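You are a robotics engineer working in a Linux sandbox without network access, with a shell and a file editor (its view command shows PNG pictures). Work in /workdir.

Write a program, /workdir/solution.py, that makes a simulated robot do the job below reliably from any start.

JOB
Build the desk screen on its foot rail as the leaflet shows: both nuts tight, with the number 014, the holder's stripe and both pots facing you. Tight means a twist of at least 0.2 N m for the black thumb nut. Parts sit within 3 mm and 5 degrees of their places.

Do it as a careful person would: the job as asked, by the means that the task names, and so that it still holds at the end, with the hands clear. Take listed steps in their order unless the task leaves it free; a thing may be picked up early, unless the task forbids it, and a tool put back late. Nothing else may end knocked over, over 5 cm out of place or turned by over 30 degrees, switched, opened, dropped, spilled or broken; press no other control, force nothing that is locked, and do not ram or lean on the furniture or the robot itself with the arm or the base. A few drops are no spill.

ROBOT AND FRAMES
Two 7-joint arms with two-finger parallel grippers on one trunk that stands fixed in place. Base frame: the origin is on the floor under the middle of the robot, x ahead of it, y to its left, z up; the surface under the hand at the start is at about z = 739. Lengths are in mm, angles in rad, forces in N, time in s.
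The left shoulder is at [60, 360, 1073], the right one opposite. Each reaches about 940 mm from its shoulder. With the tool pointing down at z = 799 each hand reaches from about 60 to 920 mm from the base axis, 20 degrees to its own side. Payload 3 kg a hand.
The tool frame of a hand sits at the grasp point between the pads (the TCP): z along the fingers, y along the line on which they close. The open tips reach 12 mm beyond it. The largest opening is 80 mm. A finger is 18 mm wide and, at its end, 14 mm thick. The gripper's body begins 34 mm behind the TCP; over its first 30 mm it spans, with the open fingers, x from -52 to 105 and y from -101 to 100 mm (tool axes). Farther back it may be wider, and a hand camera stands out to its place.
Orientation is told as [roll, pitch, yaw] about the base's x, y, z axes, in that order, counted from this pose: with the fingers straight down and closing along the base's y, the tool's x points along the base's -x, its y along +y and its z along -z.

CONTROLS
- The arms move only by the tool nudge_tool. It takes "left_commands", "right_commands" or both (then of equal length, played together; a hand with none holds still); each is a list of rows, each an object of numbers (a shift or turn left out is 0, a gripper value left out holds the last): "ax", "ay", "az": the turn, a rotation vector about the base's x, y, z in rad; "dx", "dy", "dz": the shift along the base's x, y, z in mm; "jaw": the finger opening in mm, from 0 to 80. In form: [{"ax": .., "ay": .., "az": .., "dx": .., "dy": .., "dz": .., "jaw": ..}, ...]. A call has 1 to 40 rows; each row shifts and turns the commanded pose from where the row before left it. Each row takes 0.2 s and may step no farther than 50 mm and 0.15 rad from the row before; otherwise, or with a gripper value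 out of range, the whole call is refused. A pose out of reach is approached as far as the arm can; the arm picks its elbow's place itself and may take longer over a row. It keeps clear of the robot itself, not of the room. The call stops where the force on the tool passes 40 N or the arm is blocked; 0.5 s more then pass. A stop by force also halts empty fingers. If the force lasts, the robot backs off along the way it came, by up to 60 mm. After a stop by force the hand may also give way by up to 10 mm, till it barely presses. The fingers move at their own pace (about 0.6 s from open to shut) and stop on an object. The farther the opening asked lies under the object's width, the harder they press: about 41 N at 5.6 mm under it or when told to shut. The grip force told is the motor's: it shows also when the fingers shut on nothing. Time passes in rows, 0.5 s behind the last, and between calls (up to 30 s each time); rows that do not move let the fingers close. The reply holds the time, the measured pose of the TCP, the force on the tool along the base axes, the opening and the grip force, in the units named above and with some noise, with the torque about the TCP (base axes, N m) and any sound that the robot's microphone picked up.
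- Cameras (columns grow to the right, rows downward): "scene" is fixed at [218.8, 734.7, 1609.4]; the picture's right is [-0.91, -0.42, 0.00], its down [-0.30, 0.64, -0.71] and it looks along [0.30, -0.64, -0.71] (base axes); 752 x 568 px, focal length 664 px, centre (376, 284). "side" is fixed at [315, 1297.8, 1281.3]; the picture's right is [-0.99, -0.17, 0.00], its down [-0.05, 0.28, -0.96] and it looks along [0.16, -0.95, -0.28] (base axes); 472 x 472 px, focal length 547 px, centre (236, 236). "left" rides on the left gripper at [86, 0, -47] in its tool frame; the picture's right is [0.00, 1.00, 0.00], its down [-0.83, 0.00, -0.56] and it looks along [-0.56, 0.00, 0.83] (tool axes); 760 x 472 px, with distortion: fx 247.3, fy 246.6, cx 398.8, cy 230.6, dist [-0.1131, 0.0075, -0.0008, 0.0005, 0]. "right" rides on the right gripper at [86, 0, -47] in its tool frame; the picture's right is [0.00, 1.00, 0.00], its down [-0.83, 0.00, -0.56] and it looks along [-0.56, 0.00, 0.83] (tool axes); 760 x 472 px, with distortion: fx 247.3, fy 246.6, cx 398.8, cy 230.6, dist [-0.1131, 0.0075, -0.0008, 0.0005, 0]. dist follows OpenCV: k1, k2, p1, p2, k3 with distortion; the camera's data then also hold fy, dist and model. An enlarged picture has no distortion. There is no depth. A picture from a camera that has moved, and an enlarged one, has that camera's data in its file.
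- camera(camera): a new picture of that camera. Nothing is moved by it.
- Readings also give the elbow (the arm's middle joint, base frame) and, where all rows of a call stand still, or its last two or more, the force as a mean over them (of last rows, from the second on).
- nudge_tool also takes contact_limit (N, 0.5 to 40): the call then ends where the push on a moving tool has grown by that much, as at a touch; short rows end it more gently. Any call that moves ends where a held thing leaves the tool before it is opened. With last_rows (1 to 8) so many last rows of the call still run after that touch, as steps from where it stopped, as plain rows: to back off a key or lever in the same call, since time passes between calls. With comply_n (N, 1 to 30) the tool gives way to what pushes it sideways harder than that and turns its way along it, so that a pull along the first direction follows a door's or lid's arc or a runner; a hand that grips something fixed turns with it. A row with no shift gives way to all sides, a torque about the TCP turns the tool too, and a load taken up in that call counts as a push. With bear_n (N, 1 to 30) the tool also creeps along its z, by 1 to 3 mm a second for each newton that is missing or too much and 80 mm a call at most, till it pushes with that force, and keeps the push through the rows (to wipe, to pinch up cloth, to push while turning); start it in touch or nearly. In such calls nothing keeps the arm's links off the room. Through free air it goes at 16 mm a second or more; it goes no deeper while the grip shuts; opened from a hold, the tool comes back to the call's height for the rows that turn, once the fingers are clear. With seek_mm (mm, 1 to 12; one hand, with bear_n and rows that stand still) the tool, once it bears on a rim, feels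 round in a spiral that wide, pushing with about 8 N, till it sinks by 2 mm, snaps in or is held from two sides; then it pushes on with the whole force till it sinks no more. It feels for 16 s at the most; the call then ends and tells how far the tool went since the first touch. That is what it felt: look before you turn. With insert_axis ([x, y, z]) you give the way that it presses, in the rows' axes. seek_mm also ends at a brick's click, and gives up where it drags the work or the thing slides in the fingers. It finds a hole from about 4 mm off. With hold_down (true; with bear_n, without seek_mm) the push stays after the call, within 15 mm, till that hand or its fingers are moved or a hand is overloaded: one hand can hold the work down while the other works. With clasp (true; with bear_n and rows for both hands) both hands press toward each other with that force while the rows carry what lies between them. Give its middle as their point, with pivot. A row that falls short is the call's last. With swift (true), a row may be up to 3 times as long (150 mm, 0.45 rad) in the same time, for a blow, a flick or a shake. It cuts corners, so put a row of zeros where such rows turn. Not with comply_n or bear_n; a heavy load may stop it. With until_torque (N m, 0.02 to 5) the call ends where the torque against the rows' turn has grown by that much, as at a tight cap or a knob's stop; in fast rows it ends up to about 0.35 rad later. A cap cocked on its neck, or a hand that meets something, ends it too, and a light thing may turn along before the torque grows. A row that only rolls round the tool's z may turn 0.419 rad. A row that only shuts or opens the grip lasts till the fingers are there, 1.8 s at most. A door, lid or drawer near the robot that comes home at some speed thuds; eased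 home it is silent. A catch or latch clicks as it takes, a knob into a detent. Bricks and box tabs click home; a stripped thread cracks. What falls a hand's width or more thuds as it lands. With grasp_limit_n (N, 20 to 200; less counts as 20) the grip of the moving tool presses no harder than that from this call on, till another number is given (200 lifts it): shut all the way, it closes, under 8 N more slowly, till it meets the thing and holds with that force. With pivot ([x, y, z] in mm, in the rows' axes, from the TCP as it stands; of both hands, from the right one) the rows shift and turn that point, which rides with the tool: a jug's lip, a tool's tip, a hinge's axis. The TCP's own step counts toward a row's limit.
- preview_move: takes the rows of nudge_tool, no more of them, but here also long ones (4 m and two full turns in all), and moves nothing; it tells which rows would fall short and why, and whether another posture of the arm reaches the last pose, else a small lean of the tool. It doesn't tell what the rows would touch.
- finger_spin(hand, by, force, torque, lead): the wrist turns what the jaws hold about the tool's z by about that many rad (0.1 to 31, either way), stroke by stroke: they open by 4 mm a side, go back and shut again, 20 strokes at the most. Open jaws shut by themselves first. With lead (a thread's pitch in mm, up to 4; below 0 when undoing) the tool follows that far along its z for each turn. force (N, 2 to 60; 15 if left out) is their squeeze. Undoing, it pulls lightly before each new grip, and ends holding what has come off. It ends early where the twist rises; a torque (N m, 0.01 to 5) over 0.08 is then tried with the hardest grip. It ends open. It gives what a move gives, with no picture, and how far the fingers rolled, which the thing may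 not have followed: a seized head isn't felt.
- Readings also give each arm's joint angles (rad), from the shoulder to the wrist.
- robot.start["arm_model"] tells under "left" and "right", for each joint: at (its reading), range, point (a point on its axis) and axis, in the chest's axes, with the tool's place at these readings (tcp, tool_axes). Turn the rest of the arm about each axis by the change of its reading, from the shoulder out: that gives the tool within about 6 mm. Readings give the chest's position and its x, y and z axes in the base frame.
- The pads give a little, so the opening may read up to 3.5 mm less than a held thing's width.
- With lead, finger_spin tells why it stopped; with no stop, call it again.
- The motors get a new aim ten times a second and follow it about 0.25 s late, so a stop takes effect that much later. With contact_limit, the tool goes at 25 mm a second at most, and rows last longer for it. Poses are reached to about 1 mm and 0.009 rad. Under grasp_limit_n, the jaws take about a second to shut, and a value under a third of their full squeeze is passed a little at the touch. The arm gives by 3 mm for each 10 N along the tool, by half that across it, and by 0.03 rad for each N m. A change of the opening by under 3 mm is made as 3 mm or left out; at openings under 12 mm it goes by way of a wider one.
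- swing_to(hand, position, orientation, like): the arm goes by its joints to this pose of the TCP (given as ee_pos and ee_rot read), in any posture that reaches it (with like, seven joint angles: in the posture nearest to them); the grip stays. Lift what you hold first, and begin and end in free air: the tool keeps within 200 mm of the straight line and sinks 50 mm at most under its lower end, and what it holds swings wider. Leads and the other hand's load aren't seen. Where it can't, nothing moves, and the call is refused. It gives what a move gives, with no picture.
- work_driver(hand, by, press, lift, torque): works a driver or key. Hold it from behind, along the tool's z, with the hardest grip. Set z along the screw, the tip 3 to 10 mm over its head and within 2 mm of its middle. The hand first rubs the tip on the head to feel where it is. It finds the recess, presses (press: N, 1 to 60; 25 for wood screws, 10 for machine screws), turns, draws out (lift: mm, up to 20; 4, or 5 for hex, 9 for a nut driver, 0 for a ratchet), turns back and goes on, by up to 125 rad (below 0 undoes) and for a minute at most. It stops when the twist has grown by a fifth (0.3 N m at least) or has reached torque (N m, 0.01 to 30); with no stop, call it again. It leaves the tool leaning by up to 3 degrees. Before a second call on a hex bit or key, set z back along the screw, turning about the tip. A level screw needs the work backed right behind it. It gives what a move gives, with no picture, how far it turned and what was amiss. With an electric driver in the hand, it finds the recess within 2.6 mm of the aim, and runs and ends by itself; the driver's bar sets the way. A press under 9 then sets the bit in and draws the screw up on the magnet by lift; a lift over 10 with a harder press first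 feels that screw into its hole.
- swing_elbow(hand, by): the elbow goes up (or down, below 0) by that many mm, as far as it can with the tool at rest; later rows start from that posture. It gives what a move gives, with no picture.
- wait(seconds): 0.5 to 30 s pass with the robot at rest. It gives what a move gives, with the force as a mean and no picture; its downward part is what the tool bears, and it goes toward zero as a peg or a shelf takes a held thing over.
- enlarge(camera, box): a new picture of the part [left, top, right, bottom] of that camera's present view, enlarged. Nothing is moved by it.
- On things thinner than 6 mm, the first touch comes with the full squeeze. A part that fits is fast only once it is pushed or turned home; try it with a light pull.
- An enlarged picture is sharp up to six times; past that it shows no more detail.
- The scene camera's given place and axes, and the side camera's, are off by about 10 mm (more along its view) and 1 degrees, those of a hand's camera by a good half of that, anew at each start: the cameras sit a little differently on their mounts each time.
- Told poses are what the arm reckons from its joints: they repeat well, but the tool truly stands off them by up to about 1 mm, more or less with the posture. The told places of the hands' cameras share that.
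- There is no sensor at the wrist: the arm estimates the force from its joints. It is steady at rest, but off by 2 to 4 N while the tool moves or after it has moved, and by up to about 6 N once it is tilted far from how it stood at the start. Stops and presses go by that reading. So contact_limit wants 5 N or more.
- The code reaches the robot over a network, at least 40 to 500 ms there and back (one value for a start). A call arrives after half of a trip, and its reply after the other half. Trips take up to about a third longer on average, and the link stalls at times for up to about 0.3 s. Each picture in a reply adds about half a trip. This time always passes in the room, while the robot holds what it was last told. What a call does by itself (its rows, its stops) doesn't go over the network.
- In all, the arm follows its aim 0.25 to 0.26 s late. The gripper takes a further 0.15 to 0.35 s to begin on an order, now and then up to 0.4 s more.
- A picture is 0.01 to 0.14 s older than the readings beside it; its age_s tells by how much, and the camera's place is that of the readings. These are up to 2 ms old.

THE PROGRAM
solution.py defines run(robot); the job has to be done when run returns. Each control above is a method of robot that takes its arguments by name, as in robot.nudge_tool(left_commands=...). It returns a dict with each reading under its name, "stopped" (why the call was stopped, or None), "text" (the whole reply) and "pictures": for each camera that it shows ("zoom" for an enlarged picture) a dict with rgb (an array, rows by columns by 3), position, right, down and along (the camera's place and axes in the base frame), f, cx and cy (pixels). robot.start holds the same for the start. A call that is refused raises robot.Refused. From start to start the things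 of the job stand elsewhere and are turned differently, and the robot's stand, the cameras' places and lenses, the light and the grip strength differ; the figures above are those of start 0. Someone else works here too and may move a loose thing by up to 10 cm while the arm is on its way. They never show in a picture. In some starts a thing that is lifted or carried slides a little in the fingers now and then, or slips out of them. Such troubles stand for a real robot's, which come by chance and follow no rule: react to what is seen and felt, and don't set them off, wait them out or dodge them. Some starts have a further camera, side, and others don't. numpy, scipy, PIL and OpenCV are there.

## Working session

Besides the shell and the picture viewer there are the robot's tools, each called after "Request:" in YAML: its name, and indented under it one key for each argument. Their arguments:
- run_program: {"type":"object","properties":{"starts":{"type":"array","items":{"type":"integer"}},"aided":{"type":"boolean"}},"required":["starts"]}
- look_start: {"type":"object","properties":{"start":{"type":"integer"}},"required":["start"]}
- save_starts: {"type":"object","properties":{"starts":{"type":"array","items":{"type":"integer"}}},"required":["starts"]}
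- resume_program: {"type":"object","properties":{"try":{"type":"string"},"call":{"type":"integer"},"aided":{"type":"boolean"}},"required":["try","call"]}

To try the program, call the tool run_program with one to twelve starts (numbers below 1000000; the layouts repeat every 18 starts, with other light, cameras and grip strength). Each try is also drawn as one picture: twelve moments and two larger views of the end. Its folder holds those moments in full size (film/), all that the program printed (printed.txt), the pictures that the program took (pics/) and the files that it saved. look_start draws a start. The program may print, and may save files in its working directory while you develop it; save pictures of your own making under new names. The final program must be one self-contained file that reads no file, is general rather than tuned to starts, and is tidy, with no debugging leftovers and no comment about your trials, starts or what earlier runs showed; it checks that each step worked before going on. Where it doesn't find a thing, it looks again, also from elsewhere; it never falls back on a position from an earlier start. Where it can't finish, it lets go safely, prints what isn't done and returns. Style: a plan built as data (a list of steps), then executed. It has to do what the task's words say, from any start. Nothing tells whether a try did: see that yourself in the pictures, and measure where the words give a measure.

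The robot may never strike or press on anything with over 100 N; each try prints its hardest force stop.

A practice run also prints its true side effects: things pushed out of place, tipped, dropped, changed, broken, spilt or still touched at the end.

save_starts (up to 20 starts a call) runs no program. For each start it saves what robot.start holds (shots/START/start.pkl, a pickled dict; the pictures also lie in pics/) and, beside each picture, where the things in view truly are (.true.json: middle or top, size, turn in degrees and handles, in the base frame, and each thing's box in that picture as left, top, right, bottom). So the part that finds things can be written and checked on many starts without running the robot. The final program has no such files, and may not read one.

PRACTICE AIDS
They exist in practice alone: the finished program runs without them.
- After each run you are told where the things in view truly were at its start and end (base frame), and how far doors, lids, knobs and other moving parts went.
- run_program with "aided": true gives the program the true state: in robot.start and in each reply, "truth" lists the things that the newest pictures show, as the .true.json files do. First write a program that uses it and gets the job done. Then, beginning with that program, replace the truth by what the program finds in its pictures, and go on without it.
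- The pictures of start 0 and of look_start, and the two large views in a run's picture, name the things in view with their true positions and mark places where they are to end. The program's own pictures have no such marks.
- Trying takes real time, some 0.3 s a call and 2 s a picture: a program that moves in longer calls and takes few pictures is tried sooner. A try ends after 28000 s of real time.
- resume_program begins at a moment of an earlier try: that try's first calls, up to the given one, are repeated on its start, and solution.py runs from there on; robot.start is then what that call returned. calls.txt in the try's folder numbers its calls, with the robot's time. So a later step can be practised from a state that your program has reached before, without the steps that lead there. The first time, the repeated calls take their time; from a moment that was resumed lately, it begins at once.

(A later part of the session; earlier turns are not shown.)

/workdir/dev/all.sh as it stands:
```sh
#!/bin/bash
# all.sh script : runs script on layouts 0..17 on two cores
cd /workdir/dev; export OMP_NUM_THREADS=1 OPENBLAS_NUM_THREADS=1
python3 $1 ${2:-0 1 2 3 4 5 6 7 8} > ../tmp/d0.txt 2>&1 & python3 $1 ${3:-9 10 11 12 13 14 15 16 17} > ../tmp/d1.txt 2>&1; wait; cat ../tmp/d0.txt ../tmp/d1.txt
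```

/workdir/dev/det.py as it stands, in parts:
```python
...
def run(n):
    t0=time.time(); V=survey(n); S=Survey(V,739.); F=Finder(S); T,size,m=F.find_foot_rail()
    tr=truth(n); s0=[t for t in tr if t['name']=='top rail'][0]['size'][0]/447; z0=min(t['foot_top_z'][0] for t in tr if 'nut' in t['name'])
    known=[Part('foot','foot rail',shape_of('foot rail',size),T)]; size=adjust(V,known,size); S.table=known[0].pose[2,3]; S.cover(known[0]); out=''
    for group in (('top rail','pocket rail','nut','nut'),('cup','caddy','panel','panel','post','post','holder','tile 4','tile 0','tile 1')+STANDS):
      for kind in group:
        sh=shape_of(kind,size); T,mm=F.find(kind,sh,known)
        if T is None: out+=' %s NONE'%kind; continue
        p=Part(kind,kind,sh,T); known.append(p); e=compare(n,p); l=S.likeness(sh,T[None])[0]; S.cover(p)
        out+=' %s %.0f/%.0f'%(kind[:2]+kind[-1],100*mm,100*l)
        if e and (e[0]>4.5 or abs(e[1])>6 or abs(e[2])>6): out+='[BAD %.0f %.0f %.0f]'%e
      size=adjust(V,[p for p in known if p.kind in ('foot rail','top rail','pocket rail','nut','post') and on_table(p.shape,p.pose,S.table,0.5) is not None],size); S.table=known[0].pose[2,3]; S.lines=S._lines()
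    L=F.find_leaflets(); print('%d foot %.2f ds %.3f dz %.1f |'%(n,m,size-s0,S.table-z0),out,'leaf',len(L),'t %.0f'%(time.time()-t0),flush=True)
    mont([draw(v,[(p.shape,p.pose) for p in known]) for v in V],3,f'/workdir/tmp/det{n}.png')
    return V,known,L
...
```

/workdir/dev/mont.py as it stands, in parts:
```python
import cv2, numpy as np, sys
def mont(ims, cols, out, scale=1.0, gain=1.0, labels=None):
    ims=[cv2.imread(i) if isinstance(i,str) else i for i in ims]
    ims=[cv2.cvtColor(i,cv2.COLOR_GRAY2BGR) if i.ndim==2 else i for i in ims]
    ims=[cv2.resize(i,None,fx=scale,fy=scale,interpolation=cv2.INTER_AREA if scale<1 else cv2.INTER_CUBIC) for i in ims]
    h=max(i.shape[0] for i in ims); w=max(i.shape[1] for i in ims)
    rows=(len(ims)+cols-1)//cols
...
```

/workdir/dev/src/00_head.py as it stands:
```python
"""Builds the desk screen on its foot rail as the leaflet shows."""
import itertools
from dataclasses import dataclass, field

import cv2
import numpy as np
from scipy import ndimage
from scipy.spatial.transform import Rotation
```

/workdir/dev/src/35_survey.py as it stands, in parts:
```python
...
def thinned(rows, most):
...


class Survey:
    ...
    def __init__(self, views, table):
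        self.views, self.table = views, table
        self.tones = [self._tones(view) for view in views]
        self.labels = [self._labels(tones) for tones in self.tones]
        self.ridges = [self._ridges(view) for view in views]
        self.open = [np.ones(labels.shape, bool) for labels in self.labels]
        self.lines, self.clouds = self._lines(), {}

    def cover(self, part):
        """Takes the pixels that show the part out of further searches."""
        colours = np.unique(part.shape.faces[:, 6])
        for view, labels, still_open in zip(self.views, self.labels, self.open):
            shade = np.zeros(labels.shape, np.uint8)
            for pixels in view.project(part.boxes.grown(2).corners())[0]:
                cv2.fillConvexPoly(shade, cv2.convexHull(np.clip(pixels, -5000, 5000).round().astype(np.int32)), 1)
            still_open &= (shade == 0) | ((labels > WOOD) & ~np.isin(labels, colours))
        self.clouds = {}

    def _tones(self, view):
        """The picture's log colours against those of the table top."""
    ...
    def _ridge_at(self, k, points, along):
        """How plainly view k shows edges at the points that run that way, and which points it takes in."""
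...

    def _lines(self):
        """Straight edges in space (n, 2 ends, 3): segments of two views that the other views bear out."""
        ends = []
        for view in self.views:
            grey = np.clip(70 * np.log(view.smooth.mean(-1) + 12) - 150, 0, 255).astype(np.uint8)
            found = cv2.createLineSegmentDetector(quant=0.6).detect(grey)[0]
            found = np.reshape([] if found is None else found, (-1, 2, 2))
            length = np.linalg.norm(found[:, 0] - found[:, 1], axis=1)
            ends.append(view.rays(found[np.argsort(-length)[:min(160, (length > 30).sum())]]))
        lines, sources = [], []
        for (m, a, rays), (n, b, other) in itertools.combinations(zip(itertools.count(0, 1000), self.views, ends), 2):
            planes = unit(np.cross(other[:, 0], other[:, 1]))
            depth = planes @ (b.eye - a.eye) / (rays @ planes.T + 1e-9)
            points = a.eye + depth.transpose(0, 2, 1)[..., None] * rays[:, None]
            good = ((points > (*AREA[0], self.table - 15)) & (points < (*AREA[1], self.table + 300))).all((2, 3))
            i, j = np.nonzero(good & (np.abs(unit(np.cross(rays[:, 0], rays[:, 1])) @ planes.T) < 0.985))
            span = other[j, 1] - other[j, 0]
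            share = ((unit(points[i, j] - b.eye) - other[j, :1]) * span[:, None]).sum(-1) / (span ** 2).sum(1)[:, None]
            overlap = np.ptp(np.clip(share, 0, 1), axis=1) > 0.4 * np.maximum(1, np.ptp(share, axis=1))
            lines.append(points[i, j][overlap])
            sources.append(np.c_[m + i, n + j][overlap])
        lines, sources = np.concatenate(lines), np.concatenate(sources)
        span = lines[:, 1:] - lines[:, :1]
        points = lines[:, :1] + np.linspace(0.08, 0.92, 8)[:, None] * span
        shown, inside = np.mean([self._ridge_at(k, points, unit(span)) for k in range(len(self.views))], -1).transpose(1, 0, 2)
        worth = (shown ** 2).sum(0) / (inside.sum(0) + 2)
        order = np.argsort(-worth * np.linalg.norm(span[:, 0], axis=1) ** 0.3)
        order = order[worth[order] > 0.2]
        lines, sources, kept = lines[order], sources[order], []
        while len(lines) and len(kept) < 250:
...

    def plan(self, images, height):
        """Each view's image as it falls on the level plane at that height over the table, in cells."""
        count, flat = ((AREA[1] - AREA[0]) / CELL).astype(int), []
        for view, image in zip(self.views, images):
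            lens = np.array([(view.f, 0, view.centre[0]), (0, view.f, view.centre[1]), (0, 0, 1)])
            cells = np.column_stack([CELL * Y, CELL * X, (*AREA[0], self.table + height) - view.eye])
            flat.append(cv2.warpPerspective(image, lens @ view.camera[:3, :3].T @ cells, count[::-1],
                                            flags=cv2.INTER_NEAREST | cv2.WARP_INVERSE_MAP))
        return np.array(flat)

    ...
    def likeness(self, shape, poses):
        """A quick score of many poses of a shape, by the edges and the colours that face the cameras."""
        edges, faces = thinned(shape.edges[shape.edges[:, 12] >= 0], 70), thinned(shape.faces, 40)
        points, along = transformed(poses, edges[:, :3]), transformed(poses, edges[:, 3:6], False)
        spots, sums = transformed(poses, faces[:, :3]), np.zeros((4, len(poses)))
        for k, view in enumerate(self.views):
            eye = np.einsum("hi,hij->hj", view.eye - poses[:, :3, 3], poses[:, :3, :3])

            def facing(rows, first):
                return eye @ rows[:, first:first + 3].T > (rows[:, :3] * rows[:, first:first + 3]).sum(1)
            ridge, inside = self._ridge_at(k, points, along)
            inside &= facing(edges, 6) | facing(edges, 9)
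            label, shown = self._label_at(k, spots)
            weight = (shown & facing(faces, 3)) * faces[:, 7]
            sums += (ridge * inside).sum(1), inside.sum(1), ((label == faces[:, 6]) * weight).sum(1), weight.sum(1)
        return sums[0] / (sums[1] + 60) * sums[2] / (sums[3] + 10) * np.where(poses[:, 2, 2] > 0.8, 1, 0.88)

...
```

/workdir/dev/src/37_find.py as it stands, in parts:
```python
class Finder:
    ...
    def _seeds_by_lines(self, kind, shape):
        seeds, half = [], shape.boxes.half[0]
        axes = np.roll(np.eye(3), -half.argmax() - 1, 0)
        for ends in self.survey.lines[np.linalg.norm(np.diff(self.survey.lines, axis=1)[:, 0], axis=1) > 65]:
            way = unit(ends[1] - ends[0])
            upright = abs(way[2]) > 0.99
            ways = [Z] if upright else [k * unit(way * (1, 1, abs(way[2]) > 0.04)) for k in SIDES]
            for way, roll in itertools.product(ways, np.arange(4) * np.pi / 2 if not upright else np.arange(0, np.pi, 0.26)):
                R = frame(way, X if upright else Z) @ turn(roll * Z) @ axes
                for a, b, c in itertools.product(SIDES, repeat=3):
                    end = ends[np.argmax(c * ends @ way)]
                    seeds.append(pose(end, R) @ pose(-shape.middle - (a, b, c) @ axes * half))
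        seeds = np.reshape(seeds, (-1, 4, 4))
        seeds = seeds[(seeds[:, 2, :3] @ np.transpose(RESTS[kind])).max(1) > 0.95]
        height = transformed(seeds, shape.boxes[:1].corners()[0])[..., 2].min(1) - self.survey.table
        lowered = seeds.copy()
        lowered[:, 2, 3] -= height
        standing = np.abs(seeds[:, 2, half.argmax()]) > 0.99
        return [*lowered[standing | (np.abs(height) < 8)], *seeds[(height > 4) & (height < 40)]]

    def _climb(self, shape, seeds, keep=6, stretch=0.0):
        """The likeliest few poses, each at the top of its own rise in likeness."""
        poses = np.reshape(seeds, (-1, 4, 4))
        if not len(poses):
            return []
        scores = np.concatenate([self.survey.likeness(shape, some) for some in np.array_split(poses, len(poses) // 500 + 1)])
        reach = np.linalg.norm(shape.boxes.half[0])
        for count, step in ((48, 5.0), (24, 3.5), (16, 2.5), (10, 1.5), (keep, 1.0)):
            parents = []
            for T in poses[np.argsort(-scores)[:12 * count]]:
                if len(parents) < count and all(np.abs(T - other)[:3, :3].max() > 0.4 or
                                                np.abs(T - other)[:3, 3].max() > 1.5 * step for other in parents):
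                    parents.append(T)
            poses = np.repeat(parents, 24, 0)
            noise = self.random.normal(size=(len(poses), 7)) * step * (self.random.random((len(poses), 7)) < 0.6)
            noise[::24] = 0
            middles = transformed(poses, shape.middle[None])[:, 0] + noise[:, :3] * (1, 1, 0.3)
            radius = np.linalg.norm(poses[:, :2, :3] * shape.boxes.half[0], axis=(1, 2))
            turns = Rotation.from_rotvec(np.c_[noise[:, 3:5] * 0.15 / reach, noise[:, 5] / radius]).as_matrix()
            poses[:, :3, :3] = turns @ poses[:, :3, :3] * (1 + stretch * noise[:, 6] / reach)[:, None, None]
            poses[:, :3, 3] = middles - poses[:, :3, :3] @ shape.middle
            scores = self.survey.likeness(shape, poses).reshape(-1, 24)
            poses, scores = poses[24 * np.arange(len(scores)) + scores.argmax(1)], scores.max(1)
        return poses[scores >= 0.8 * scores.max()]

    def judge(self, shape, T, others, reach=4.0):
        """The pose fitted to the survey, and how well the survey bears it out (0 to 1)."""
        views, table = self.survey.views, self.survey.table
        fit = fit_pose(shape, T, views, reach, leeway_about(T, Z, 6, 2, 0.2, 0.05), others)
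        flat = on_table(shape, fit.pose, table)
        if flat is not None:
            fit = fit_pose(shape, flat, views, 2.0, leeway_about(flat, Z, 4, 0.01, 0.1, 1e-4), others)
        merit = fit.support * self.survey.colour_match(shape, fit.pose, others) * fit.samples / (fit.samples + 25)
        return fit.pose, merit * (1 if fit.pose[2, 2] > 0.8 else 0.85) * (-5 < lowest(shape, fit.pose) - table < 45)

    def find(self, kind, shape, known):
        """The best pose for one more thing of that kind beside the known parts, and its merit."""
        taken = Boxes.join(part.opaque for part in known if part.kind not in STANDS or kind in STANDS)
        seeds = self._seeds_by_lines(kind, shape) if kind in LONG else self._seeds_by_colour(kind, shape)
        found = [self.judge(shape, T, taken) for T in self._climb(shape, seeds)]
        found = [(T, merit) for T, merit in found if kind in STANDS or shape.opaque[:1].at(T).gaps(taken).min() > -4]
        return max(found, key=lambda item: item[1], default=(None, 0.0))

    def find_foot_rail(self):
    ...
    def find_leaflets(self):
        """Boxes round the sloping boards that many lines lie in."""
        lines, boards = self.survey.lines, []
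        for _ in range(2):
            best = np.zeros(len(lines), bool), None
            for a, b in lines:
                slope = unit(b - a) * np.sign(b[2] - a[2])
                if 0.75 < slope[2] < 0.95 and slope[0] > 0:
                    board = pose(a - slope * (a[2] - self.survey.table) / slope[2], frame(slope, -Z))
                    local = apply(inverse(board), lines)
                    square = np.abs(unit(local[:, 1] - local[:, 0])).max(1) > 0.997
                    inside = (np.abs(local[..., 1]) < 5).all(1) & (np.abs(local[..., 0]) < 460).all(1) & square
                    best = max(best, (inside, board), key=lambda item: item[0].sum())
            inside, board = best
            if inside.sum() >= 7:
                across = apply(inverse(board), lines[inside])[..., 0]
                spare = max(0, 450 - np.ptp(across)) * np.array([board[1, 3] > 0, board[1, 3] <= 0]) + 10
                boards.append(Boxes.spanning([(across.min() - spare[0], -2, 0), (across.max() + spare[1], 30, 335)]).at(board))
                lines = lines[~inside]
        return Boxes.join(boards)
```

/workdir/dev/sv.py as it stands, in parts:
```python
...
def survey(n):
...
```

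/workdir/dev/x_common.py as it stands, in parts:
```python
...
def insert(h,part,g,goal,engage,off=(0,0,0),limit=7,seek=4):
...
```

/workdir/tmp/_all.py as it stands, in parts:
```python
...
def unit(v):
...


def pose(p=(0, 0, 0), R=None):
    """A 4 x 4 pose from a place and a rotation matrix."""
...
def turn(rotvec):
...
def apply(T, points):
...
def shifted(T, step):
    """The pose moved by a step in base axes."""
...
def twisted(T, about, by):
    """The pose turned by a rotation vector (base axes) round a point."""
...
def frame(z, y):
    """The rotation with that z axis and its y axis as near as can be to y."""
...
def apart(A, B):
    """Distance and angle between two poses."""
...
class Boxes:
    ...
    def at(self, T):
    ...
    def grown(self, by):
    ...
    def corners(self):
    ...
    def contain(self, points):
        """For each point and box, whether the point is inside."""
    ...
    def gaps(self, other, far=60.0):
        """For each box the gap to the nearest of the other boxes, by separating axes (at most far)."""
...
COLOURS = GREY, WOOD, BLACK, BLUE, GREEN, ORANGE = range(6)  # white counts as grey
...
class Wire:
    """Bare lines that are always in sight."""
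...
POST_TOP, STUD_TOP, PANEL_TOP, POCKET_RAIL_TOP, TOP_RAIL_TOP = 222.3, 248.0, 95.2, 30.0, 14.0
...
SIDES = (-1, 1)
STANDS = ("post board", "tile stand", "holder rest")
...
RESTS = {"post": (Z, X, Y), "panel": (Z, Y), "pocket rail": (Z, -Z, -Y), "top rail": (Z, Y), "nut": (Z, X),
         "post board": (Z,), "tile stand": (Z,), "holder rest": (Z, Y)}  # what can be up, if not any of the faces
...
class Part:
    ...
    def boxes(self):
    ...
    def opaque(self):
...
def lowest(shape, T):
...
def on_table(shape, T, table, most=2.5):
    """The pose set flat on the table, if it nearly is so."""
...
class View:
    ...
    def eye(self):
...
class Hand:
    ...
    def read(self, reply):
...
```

View /workdir/tmp/a.png

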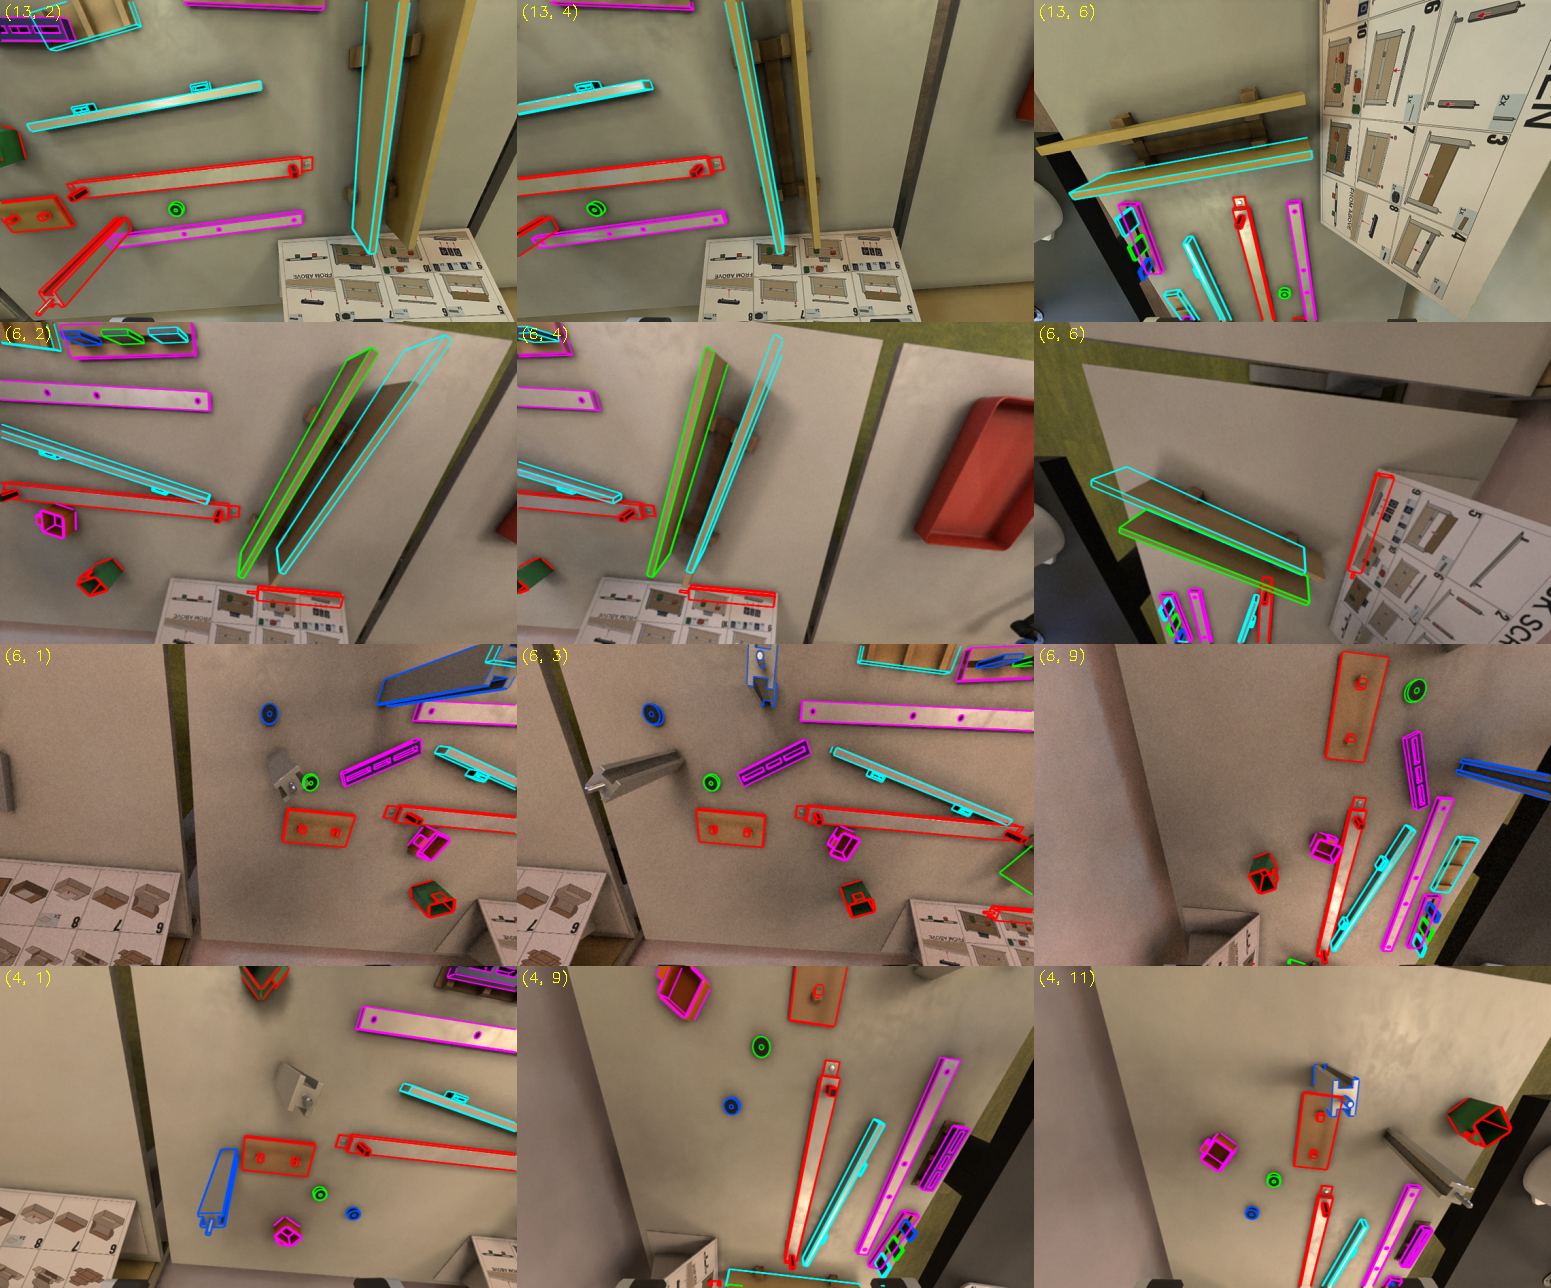

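```bash
cd /workdir/dev; python3 - <<'P'
f='src/35_survey.py'; s=open(f).read()
i=s.index('        lines, sources = np.concatenate(lines), np.concatenate(sources)'); j=s.index('    def plan(')
s=s[:i]+'''        lines = np.concatenate(lines)
        steep = np.abs(unit(lines[:, 1] - lines[:, 0])[:, 2])
        upright = lines[steep > 0.99].mean(1, keepdims=True) * (1, 1, 0) + np.outer((self.table, self.table + POST_TOP), Z)
        level = (steep < 0.25) & (lines[..., 2].max(1) < self.table + 125)
        level &= np.linalg.norm(lines[:, 1] - lines[:, 0], axis=1) > 65
        return [self._borne_out(*group) for group in ((upright, 40), (lines[level], 300), (lines[abs(steep - 0.85) < 0.1], 80))]

    def _borne_out(self, lines, most):
        span = lines[:, 1:] - lines[:, :1]
        points = lines[:, :1] + np.linspace(0.06, 0.94, 10)[:, None] * span
        shown, inside = np.mean([self._ridge_at(k, points, unit(span)) for k in range(len(self.views))], -1).transpose(1, 0, 2)
        worth = (shown ** 2).sum(0) / (inside.sum(0) + 2)
        lines, kept = lines[np.argsort(-worth * np.linalg.norm(span[:, 0], axis=1) ** 0.3)], []
        while len(lines) and len(kept) < most:
            kept.append(lines[0])
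            length, way = np.linalg.norm(lines[0, 1] - lines[0, 0]), unit(lines[0, 1] - lines[0, 0])
            offset = lines - lines[0].mean(0)
            lines = lines[(np.linalg.norm(np.cross(offset, way), axis=-1) > 6).any(1) | (np.abs(offset.mean(1) @ way) > length / 2)]
        return np.reshape(kept, (-1, 2, 3))

'''+s[j:]
s=s.replace('''        lines, sources = [], []
        for (m, a, rays), (n, b, other) in itertools.combinations(zip(itertools.count(0, 1000), self.views, ends), 2):''','''        lines = []
        for (a, rays), (b, other) in itertools.combinations(zip(self.views, ends), 2):''').replace("            sources.append(np.c_[m + i, n + j][overlap])\n","")
s=s.replace('''    def _lines(self):
        """Straight edges in space (n, 2 ends, 3): segments of two views that the other views bear out."""
        ends = []
        for view in self.views:''','''    @cached_property
    def lines(self):
        """The upright, the level and the sloping edges in space (n, 2 ends, 3) that several views bear out."""
        ends = []
        for view, still_open in zip(self.views, self.open):''').replace('''            length = np.linalg.norm(found[:, 0] - found[:, 1], axis=1)
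''','''            u, v = np.clip(found.mean(1), 0, view.size - 1).astype(int).T
            length = np.linalg.norm(found[:, 0] - found[:, 1], axis=1) * still_open[v, u]
''').replace("self.lines, self.clouds = self._lines(), {}","self.clouds = {}")
s=s.replace('''    def cover(self, part):
        """Takes the pixels that show the part out of further searches."""
        colours = np.unique(part.shape.faces[:, 6])
''','''    def cover(self, boxes, colours=COLOURS):
        """Takes the pixels that show a known thing of those colours out of further searches."""
''').replace("part.boxes.grown(2)","boxes.grown(2)").replace('''~np.isin(labels, colours))
        self.clouds = {}
''','''~np.isin(labels, colours))
        self.clouds = {}
        vars(self).pop("lines", None)
''')
open(f,'w').write(s)
f='src/00_head.py'; s=open(f).read()
s=s.replace("from dataclasses import dataclass, field\n","from dataclasses import dataclass\nfrom functools import cached_property\n"); open(f,'w').write(s)

f='src/37_find.py'; s=open(f).read()
s=s.replace("for ends in self.survey.lines[np.linalg.norm(np.diff(self.survey.lines, axis=1)[:, 0], axis=1) > 65]:","for ends in np.concatenate(self.survey.lines[kind != \"post\":2]):")
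s=s.replace('''                R = frame(way, X if upright else Z) @ turn(roll * Z) @ axes
                for a, b, c in itertools.product(SIDES, repeat=3):
                    end = ends[np.argmax(c * ends @ way)]
                    seeds.append(pose(end, R) @ pose(-shape.middle - (a, b, c) @ axes * half))
        seeds = np.reshape(seeds, (-1, 4, 4))
        seeds = seeds[(seeds[:, 2, :3] @ np.transpose(RESTS[kind])).max(1) > 0.95]
''','''                R = frame(way, X if upright else Z) @ turn(roll * Z) @ axes
                if (RESTS[kind] @ R[2]).max() > 0.95:
                    seeds += [pose(ends[np.argmax(signs[2] * ends @ way)] - R @ (shape.middle + signs @ axes * half), R)
                              for signs in itertools.product(SIDES, repeat=3)]
        seeds = np.reshape(seeds, (-1, 4, 4))
''').replace('''        standing = np.abs(seeds[:, 2, half.argmax()]) > 0.99
        return [*lowered[standing | (np.abs(height) < 8)], *seeds[(height > 4) & (height < 40)]]
''','''        return [*lowered[np.abs(height) < 8], *seeds[(height > 4) & (height < 40)]]

    def _seeds_near(self, shape, T):
        """Poses that share some edges with the given one: slid along or across it, or turned on the spot."""
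        half = shape.boxes.half[0]
        slides = [share * min(2 * half[k], 70) * T[:3, k] for k in range(3) if abs(T[2, k]) < 0.5
                  for share in np.linspace(-1, 1, 41)]
        spun = [twisted(T, apply(T, shape.middle), yaw * Z) for yaw in np.arange(4) * np.pi / 2]
        return [shifted(S, slide) for S in spun for slide in slides]
''')
s=s.replace('''        found = [self.judge(shape, T, taken) for T in self._climb(shape, seeds)]
        found = [(T, merit) for T, merit in found if kind in STANDS or shape.opaque[:1].at(T).gaps(taken).min() > -4]
        return max(found, key=lambda item: item[1], default=(None, 0.0))
''','''        best, tried = (None, 0.0), []
        for _ in range(2):
            for T in self._climb(shape, seeds):
                if all(max(np.array(apart(T, other)) / (2.5, 0.08)) > 1 for other in tried):
                    tried.append(T)
                    T, merit = self.judge(shape, T, taken)
                    if merit > best[1] and (kind in STANDS or shape.opaque[:1].at(T).gaps(taken).min() > -4):
                        best = T, merit
            seeds = self._seeds_near(shape, best[0]) if best[1] else []
        return best
''')
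i=s.index('        lines, boards = self.survey.lines, []')
s=s.replace("lines, boards = self.survey.lines, []","lines, boards = self.survey.lines[2], []").replace("if 0.75 < slope[2] < 0.95 and slope[0] > 0:","if slope[0] > 0.25:").replace("np.abs(unit(local[:, 1] - local[:, 0])).max(1) > 0.997","np.abs(unit(local[:, 1] - local[:, 0]))[:, 2] > 0.998").replace("inside.sum() >= 7","inside.sum() >= 5 and np.ptp(lines[inside] @ board[:3, 0]) > 150")
s=s.replace("np.array([board[1, 3] > 0, board[1, 3] <= 0])","np.array([board[1, 3] > 0, board[1, 3] <= 0])")
open(f,'w').write(s)
f='det.py'; s=open(f).read()
s=s.replace("S.cover(known[0]); out=''","L=F.find_leaflets(); S.cover(L); S.cover(known[0].boxes,known[0].shape.faces[:,6]); out=''").replace("S.cover(p)","S.cover(p.boxes,p.shape.faces[:,6])").replace("; S.lines=S._lines()","").replace("    L=F.find_leaflets(); print","    print").replace("for p in known]) for v in V]","for p in known]+[(Wire([(c[i],c[j]) for c in L.corners() for i,j in ((0,1),(0,4),(4,5),(1,5))]),np.eye(4))]*(len(L)>0)) for v in V]").replace("(Wire([(c[i],c[j]) for c in L.corners() for i,j in ((0,1),(0,4),(4,5),(1,5))]),np.eye(4))]*(len(L)>0)","(Wire([(c[i],c[j]) for i,j in ((0,1),(0,4),(4,5),(1,5))]),np.eye(4)) for c in L.corners()]")
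open(f,'w').write(s)
P
timeout 570 ./all.sh det.py | sed -E 's/ (nut|cup|cay|pod|tid) [0-9]+\/[0-9]+( |$)/ /g; s/ (nut|cup|cay|pod|tid) [0-9]+\/[0-9]+( |$)/ /g'
```

```text
0 foot 0.40 ds -0.001 dz -0.0 |  tol 46/59 pol 53/48 cay 31/41 pal 57/65 pal 58/62 pot 46/40 pot 41/45 hor 37/31 ti4 34/25 ti0 28/21 ti1 29/18 hot 26/31[BAD 11 0 0] leaf 2 t 54
1 foot 0.47 ds -0.002 dz -0.6 |  tol 53/61 pol 52/41 cay 37/36 pal 63/65 pal 69/61 pot 55/50 pot 52/49 hor 54/34 ti4 33/19 ti0 29/18 ti1 34/20 hot 56/61 leaf 2 t 58
2 foot 0.40 ds 0.000 dz -0.4 |  tol 62/67 pol 52/41 cay 41/43 pal 72/64 pal 76/63 pot 54/44 pot 44/43 hor 44/29 ti4 33/19 ti0 28/17 ti1 27/15 hot 29/29 leaf 2 t 53
3 foot 0.54 ds 0.001 dz -0.8 |  tol 55/65 pol 50/48 cay 47/48 pal 65/55 pal 63/48 pot 49/48 pot 47/46[BAD 29 0 16] hor 43/35 ti4 40/22 ti0 35/18 ti1 29/16 hot 37/49 leaf 2 t 51
4 foot 0.55 ds -0.000 dz -0.3 |  tol 61/63 pol 63/52 cay 46/48 pal 72/66 pal 75/66 pot 62/42 pot 60/38 hor 69/47 ti4 37/22 ti0 31/20 ti1 32/18 hot 31/24 leaf 2 t 53
5 foot 0.45 ds 0.001 dz -0.7 |  tol 57/63 pol 54/44 cay 37/39 pal 67/50 pal 66/51 pot 55/45 pot 50/48 hor 57/62 ti4 47/27 ti0 44/25 ti1 39/24 hot 33/38 leaf 2 t 56
6 foot 0.54 ds -0.001 dz -0.0 |  tol 53/58 pol 55/52 cay 43/49 pal 51/54 pal 39/41 pot 58/45 pot 47/38 hor 57/51 ti4 30/22 ti0 29/21 ti1 30/19 hot 39/39 leaf 2 t 54
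7 foot 0.51 ds -0.001 dz 0.1 |  tol 60/60 pol 57/46 cay 39/42 pal 67/62 pal 59/46[BAD 61 0 0] pot 59/40 pot 54/46 hor 75/52 ti4 36/29 ti0 37/35[BAD 4 0 8] ti1 26/15 hot 31/29 leaf 2 t 56
8 foot 0.56 ds -0.003 dz 0.4 |  top rail NONE pol 56/57 cay 34/35 pal 68/66 pal 65/56 pot 57/48 pot 38/43[BAD 328 -1 90] hor 53/60 ti4 38/20 ti0 31/16 ti1 31/16 hot 41/48 leaf 2 t 48
9 foot 0.57 ds -0.001 dz -1.0 |  tol 61/64 pol 60/52 cay 41/44 pal 75/52 pal 76/55 pot 66/51 pot 60/42 hor 73/55 ti4 42/19 ti0 44/20 ti1 44/22 hot 33/31 leaf 2 t 55
10 foot 0.56 ds -0.001 dz -0.8 |  tol 57/67 pol 50/49 cay 46/55 pal 57/59 pal 67/51 pot 61/49 pot 49/37 hor 66/49[BAD 1 -180 3] ti4 31/16 ti0 33/16 ti1 32/16 hot 37/43 leaf 2 t 50
11 foot 0.53 ds -0.000 dz 0.1 |  tol 54/66 pol 51/56 cay 34/34 pal 64/61 pal 65/61 pot 51/52 pot 52/39 hor 51/37 ti4 36/25 ti0 33/21 ti1 28/14 hot 33/44[BAD 7 -0 3] leaf 2 t 52
12 foot 0.48 ds 0.000 dz -0.8 |  tol 57/64 pol 54/47[BAD 2 180 180] cay 47/37 pal 71/64 pal 72/60 pot 59/55 pot 51/44[BAD 15 -1 0] hor 55/51 ti4 36/22 ti0 36/19 ti1 34/17 hot 45/47 leaf 2 t 57
13 foot 0.60 ds -0.003 dz -0.3 |  tol 49/54 pol 61/57 cay 42/49 pal 72/54 pal 75/51 pot 55/44 pot 50/45 hor 65/58 ti4 31/25 ti0 43/32[BAD 3 2 8] ti1 30/29[BAD 4 1 8] hot 32/31 leaf 2 t 56
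14 foot 0.58 ds -0.001 dz -0.9 |  tol 70/68 pol 62/49 cay 51/46 pal 72/63 pal 72/52 pot 56/51 pot 60/44 hor 75/59 ti4 42/22 ti0 39/23 ti1 36/19 hot 25/31 leaf 2 t 56
15 foot 0.48 ds -0.000 dz -0.3 |  tol 62/68 pol 51/43 cay 35/39 pal 71/58 pal 78/50 pot 53/46 pot 50/44 hor 71/51 ti4 38/22 ti0 30/22 ti1 31/21 hot 37/44 leaf 2 t 53
16 foot 0.50 ds -0.002 dz -0.7 |  tol 50/61 pol 55/53 nut 48/61[BAD 3 0 12] pal 65/58 panel NONE pot 41/53 pot 43/45 hor 56/57 ti4 29/17 ti0 28/17 ti1 27/14 hot 28/29[BAD 580 84 0] leaf 2 t 53
17 foot 0.38 ds -0.001 dz -0.6 |  tol 43/67 pol 52/61 nut 50/61[BAD 2 0 13] pal 63/71 pal 63/65 pot 51/44[BAD 10 2 0] pot 42/48 hor 52/57 ti4 27/18 ti0 25/20 ti1 28/20 hot 25/24[BAD 77 6 5] leaf 2 t 50
```

```bash
cd /workdir; python3 - <<'P'
import cv2,sys; sys.path.insert(0,'dev')
from mont import mont
def cell(n,k):
    im=cv2.imread(f'tmp/det{n}.png'); return im[k//3*473:(k//3+1)*473,k%3*760:(k%3+1)*760]
L=[(8,0),(8,2),(8,8),(16,2),(16,4),(16,6),(7,2),(7,4),(7,6)]
mont([cell(*l) for l in L],3,'tmp/a.png',0.6,labels=L)
P
```

```text
(no output)
```

View /workdir/tmp/a.png

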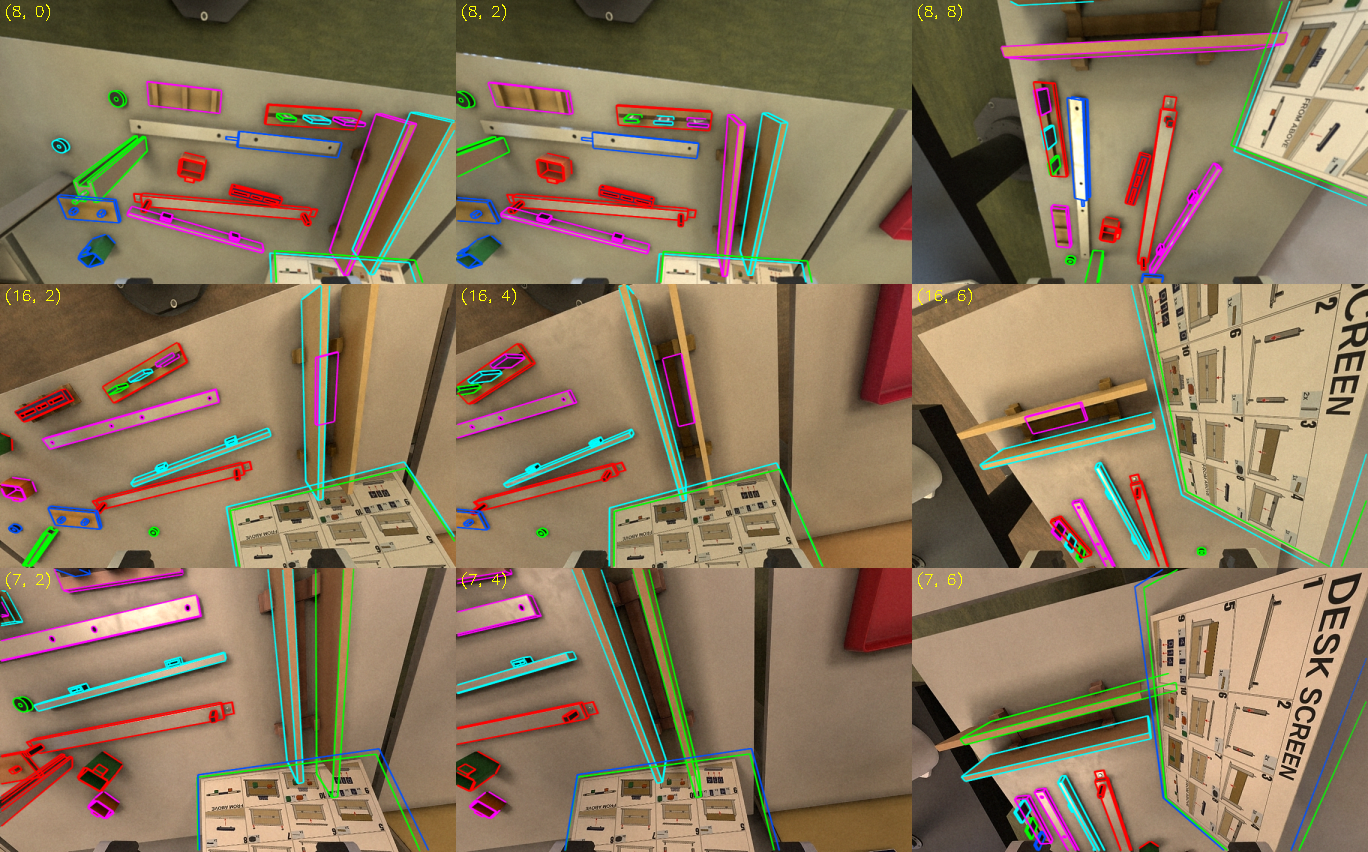

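```bash
cd /workdir/dev; python3 - <<'P'
f='src/35_survey.py'; s=open(f).read()
s=s.replace("np.log(view.smooth.mean(-1) + 12)","np.log(view.smooth[..., 2] + 12)")
s=s.replace('''        edges, faces = thinned(shape.edges[shape.edges[:, 12] >= 0], 70), thinned(shape.faces, 40)
''','''        edges, faces = shape.edges[shape.edges[:, 12] >= 0], thinned(shape.faces, 40)
        lengthwise = np.abs(edges[:, 3 + shape.boxes.half[0].argmax()]) > 0.9
        edges = np.concatenate([thinned(edges[lengthwise], 36), thinned(edges[~lengthwise], 30)])
''')
open(f,'w').write(s)
f='src/37_find.py'; s=open(f).read()
s=s.replace("                lines = lines[~inside]\n","                lines = lines[~boards[-1].grown(60).contain(lines.mean(1))[:, 0]]\n")
s=s.replace('''            noise[::24] = 0
''','''            noise[::24] = 0
            noise[np.repeat([abs(lowest(shape, T) - self.survey.table) < 0.01 and not stretch for T in parents], 24), 2:5] = 0
''')
s=s.replace('''        spun = [twisted(T, apply(T, shape.middle), yaw * Z) for yaw in np.arange(4) * np.pi / 2]
        return [shifted(S, slide) for S in spun for slide in slides]
''','''        spun = [twisted(T, apply(T, shape.middle), yaw * Z) for yaw in np.arange(4) * np.pi / 2]
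        spun += [on_table(shape, S, self.survey.table, 40) for S in spun]
        return [shifted(S, slide) for S in spun if S is not None for slide in slides]
''')
s=s.replace("merit * (1 if fit.pose[2, 2] > 0.8 else 0.85) * (-5","merit * (1 if fit.pose[2, 2] > 0.8 else 0.85) * (0.93 if flat is None else 1) * (-5")
open(f,'w').write(s)
P
timeout 578 ./all.sh det.py "0 3 7 8 6" "10 12 16 17 13" | sed -E 's/ (nut|cup|cay|pod|tid) [0-9]+\/[0-9]+( |$)/ /g; s/ (nut|cup|cay|pod|tid) [0-9]+\/[0-9]+( |$)/ /g'; python3 -m cProfile -s tottime det.py 5 | head -30
```

```text
0 foot 0.40 ds -0.001 dz 0.1 |  tol 46/57 pol 53/41 cay 30/41 pal 53/62 pal 55/59 pot 45/37 pot 40/42 hor 38/28 ti4 32/25 ti0 26/20 ti1 28/19 hot 26/30[BAD 11 0 0] leaf 1 t 46
3 foot 0.54 ds 0.001 dz -0.8 |  tol 55/62 pol 50/46 cay 47/48 pal 60/53 pal 63/44 pot 49/40 pot 45/39 hor 32/28[BAD 6 -180 -87] ti4 37/22 ti0 33/18 ti1 27/16 hot 34/47 leaf 1 t 45
7 foot 0.51 ds -0.001 dz 0.1 |  tol 60/57 pol 57/42 cay 39/43 pal 62/58 pal 67/46 pot 59/41 pot 54/45 hor 70/48 ti4 34/33[BAD 4 0 7] ti0 31/26 ti1 23/14 hot 31/26 leaf 1 t 50
8 foot 0.55 ds -0.002 dz 0.0 |  top rail NONE pol 56/54 cay 34/34 pal 62/62 pal 60/51 pot 58/49 pot 57/43 hor 53/52[BAD 1 180 0] ti4 35/19 ti0 27/16 ti1 28/15 hot 38/47 leaf 1 t 45
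6 foot 0.54 ds -0.001 dz -0.0 |  tol 53/54 pol 55/46 cay 43/49 pal 47/52 pal 37/41 pot 58/44 pot 47/38 hor 58/46 ti4 28/22 ti0 27/21 ti1 28/18 hot 39/38 leaf 1 t 45
10 foot 0.56 ds -0.001 dz -0.8 |  tol 57/61 pol 50/47 cay 46/55 pal 54/44 pal 53/53 pot 61/46 pot 49/35 hor 61/42[BAD 1 -180 4] ti4 29/16 ti0 30/16 ti1 30/16 hot 37/42 leaf 1 t 41
12 foot 0.48 ds 0.000 dz -1.2 |  tol 57/60 pol 54/41[BAD 2 180 180] cay 46/37 pal 67/64 pal 67/60 pot 59/51 pot 50/41 hor 55/48 ti4 34/22 ti0 33/19 ti1 32/16 hot 46/45 leaf 1 t 49
16 foot 0.51 ds -0.002 dz -0.7 |  tol 50/57 pol 55/48 cay 37/44 pal 60/54 panel NONE pot 43/42 pot 41/44 hor 52/50 ti4 27/16 ti0 27/17 ti1 25/14 hot 30/21[BAD 640 84 90] leaf 1 t 51
17 foot 0.38 ds -0.001 dz -0.4 |  tol 43/63 pol 52/54 cay 26/27 pal 59/67 pal 59/61 pot 52/41 pot 42/43 hor 49/53 ti4 27/18 ti0 24/18 ti1 26/20 hot 11/20 leaf 1 t 48
13 foot 0.60 ds -0.003 dz -0.3 |  tol 49/54 pol 62/52 cay 43/49 pal 67/45 pal 67/48 pot 55/43 pot 50/43 hor 61/52 ti4 28/23[BAD 6 2 0] ti0 34/28[BAD 3 3 171] ti1 28/28[BAD 4 1 8] hot 31/27 leaf 1 t 46
5 foot 0.45 ds 0.000 dz -0.7 |  tol 57/61 pol 54/38 nut 52/63 nut 49/59 cup 39/37 cay 36/40 pal 62/46 pal 62/46 pot 55/42 pot 50/43 hor 54/55 ti4 43/26 ti0 42/24 ti1 36/23 pod 54/59 tid 62/62 hot 33/36 leaf 1 t 51
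         12284992 function calls (12246469 primitive calls) in 52.794 seconds

   Ordered by: internal time

   ncalls  tottime  percall  cumtime  percall filename:lineno(function)
   594887    9.888    0.000    9.888    0.000 {method 'reduce' of 'numpy.ufunc' objects}
    46668    8.457    0.000    8.479    0.000 _all.py:407(project)
     4380    3.995    0.001   13.487    0.003 _all.py:618(_ridge_at)
       84    2.302    0.027    2.302    0.027 {method 'detect' of 'cv2.LineSegmentDetector' objects}
    74983    1.947    0.000    1.947    0.000 {built-in method numpy._core._multiarray_umath.c_einsum}
    18156    1.570    0.000    5.116    0.000 _all.py:417(shows)
     3744    1.520    0.000    1.520    0.000 {warpPerspective}
     6232    1.279    0.000    4.076    0.001 _all.py:447(_find_steps)
     5568    1.108    0.000    4.533    0.001 _all.py:698(_label_at)
    24928    0.956    0.000    0.956    0.000 {remap}
     6533    0.889    0.000    1.426    0.000 _all.py:469(edge_targets)
    53445    0.864    0.000    2.699    0.000 numeric.py:1556(cross)
    31160    0.722    0.000    1.734    0.000 _all.py:451(<genexpr>)
     8184    0.698    0.000    3.264    0.000 _all.py:247(outline)
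   326277    0.649    0.000    1.020    0.000 numeric.py:1420(normalize_axis_tuple)
        6    0.636    0.106    5.476    0.913 _all.py:757(_seeds_by_lines)
    20438    0.609    0.000    4.960    0.000 _all.py:115(crossing)
     7968    0.601    0.000   14.617    0.002 _all.py:426(__init__)
      344    0.535    0.002   19.488    0.057 _all.py:704(likeness)
   251190    0.486    0.000    0.486    0.000 {method 'astype' of 'numpy.ndarray' objects}
      592    0.474    0.001    0.474    0.001 {method 'argsort' of 'numpy.ndarray' objects}
   160347    0.441    0.000    1.636    0.000 numeric.py:1482(moveaxis)
   101901    0.430    0.000    1.216    0.000 _linalg.py:2623(norm)
   187871    0.425    0.000    0.878    0.000 _all.py:794(<genexpr>)
```

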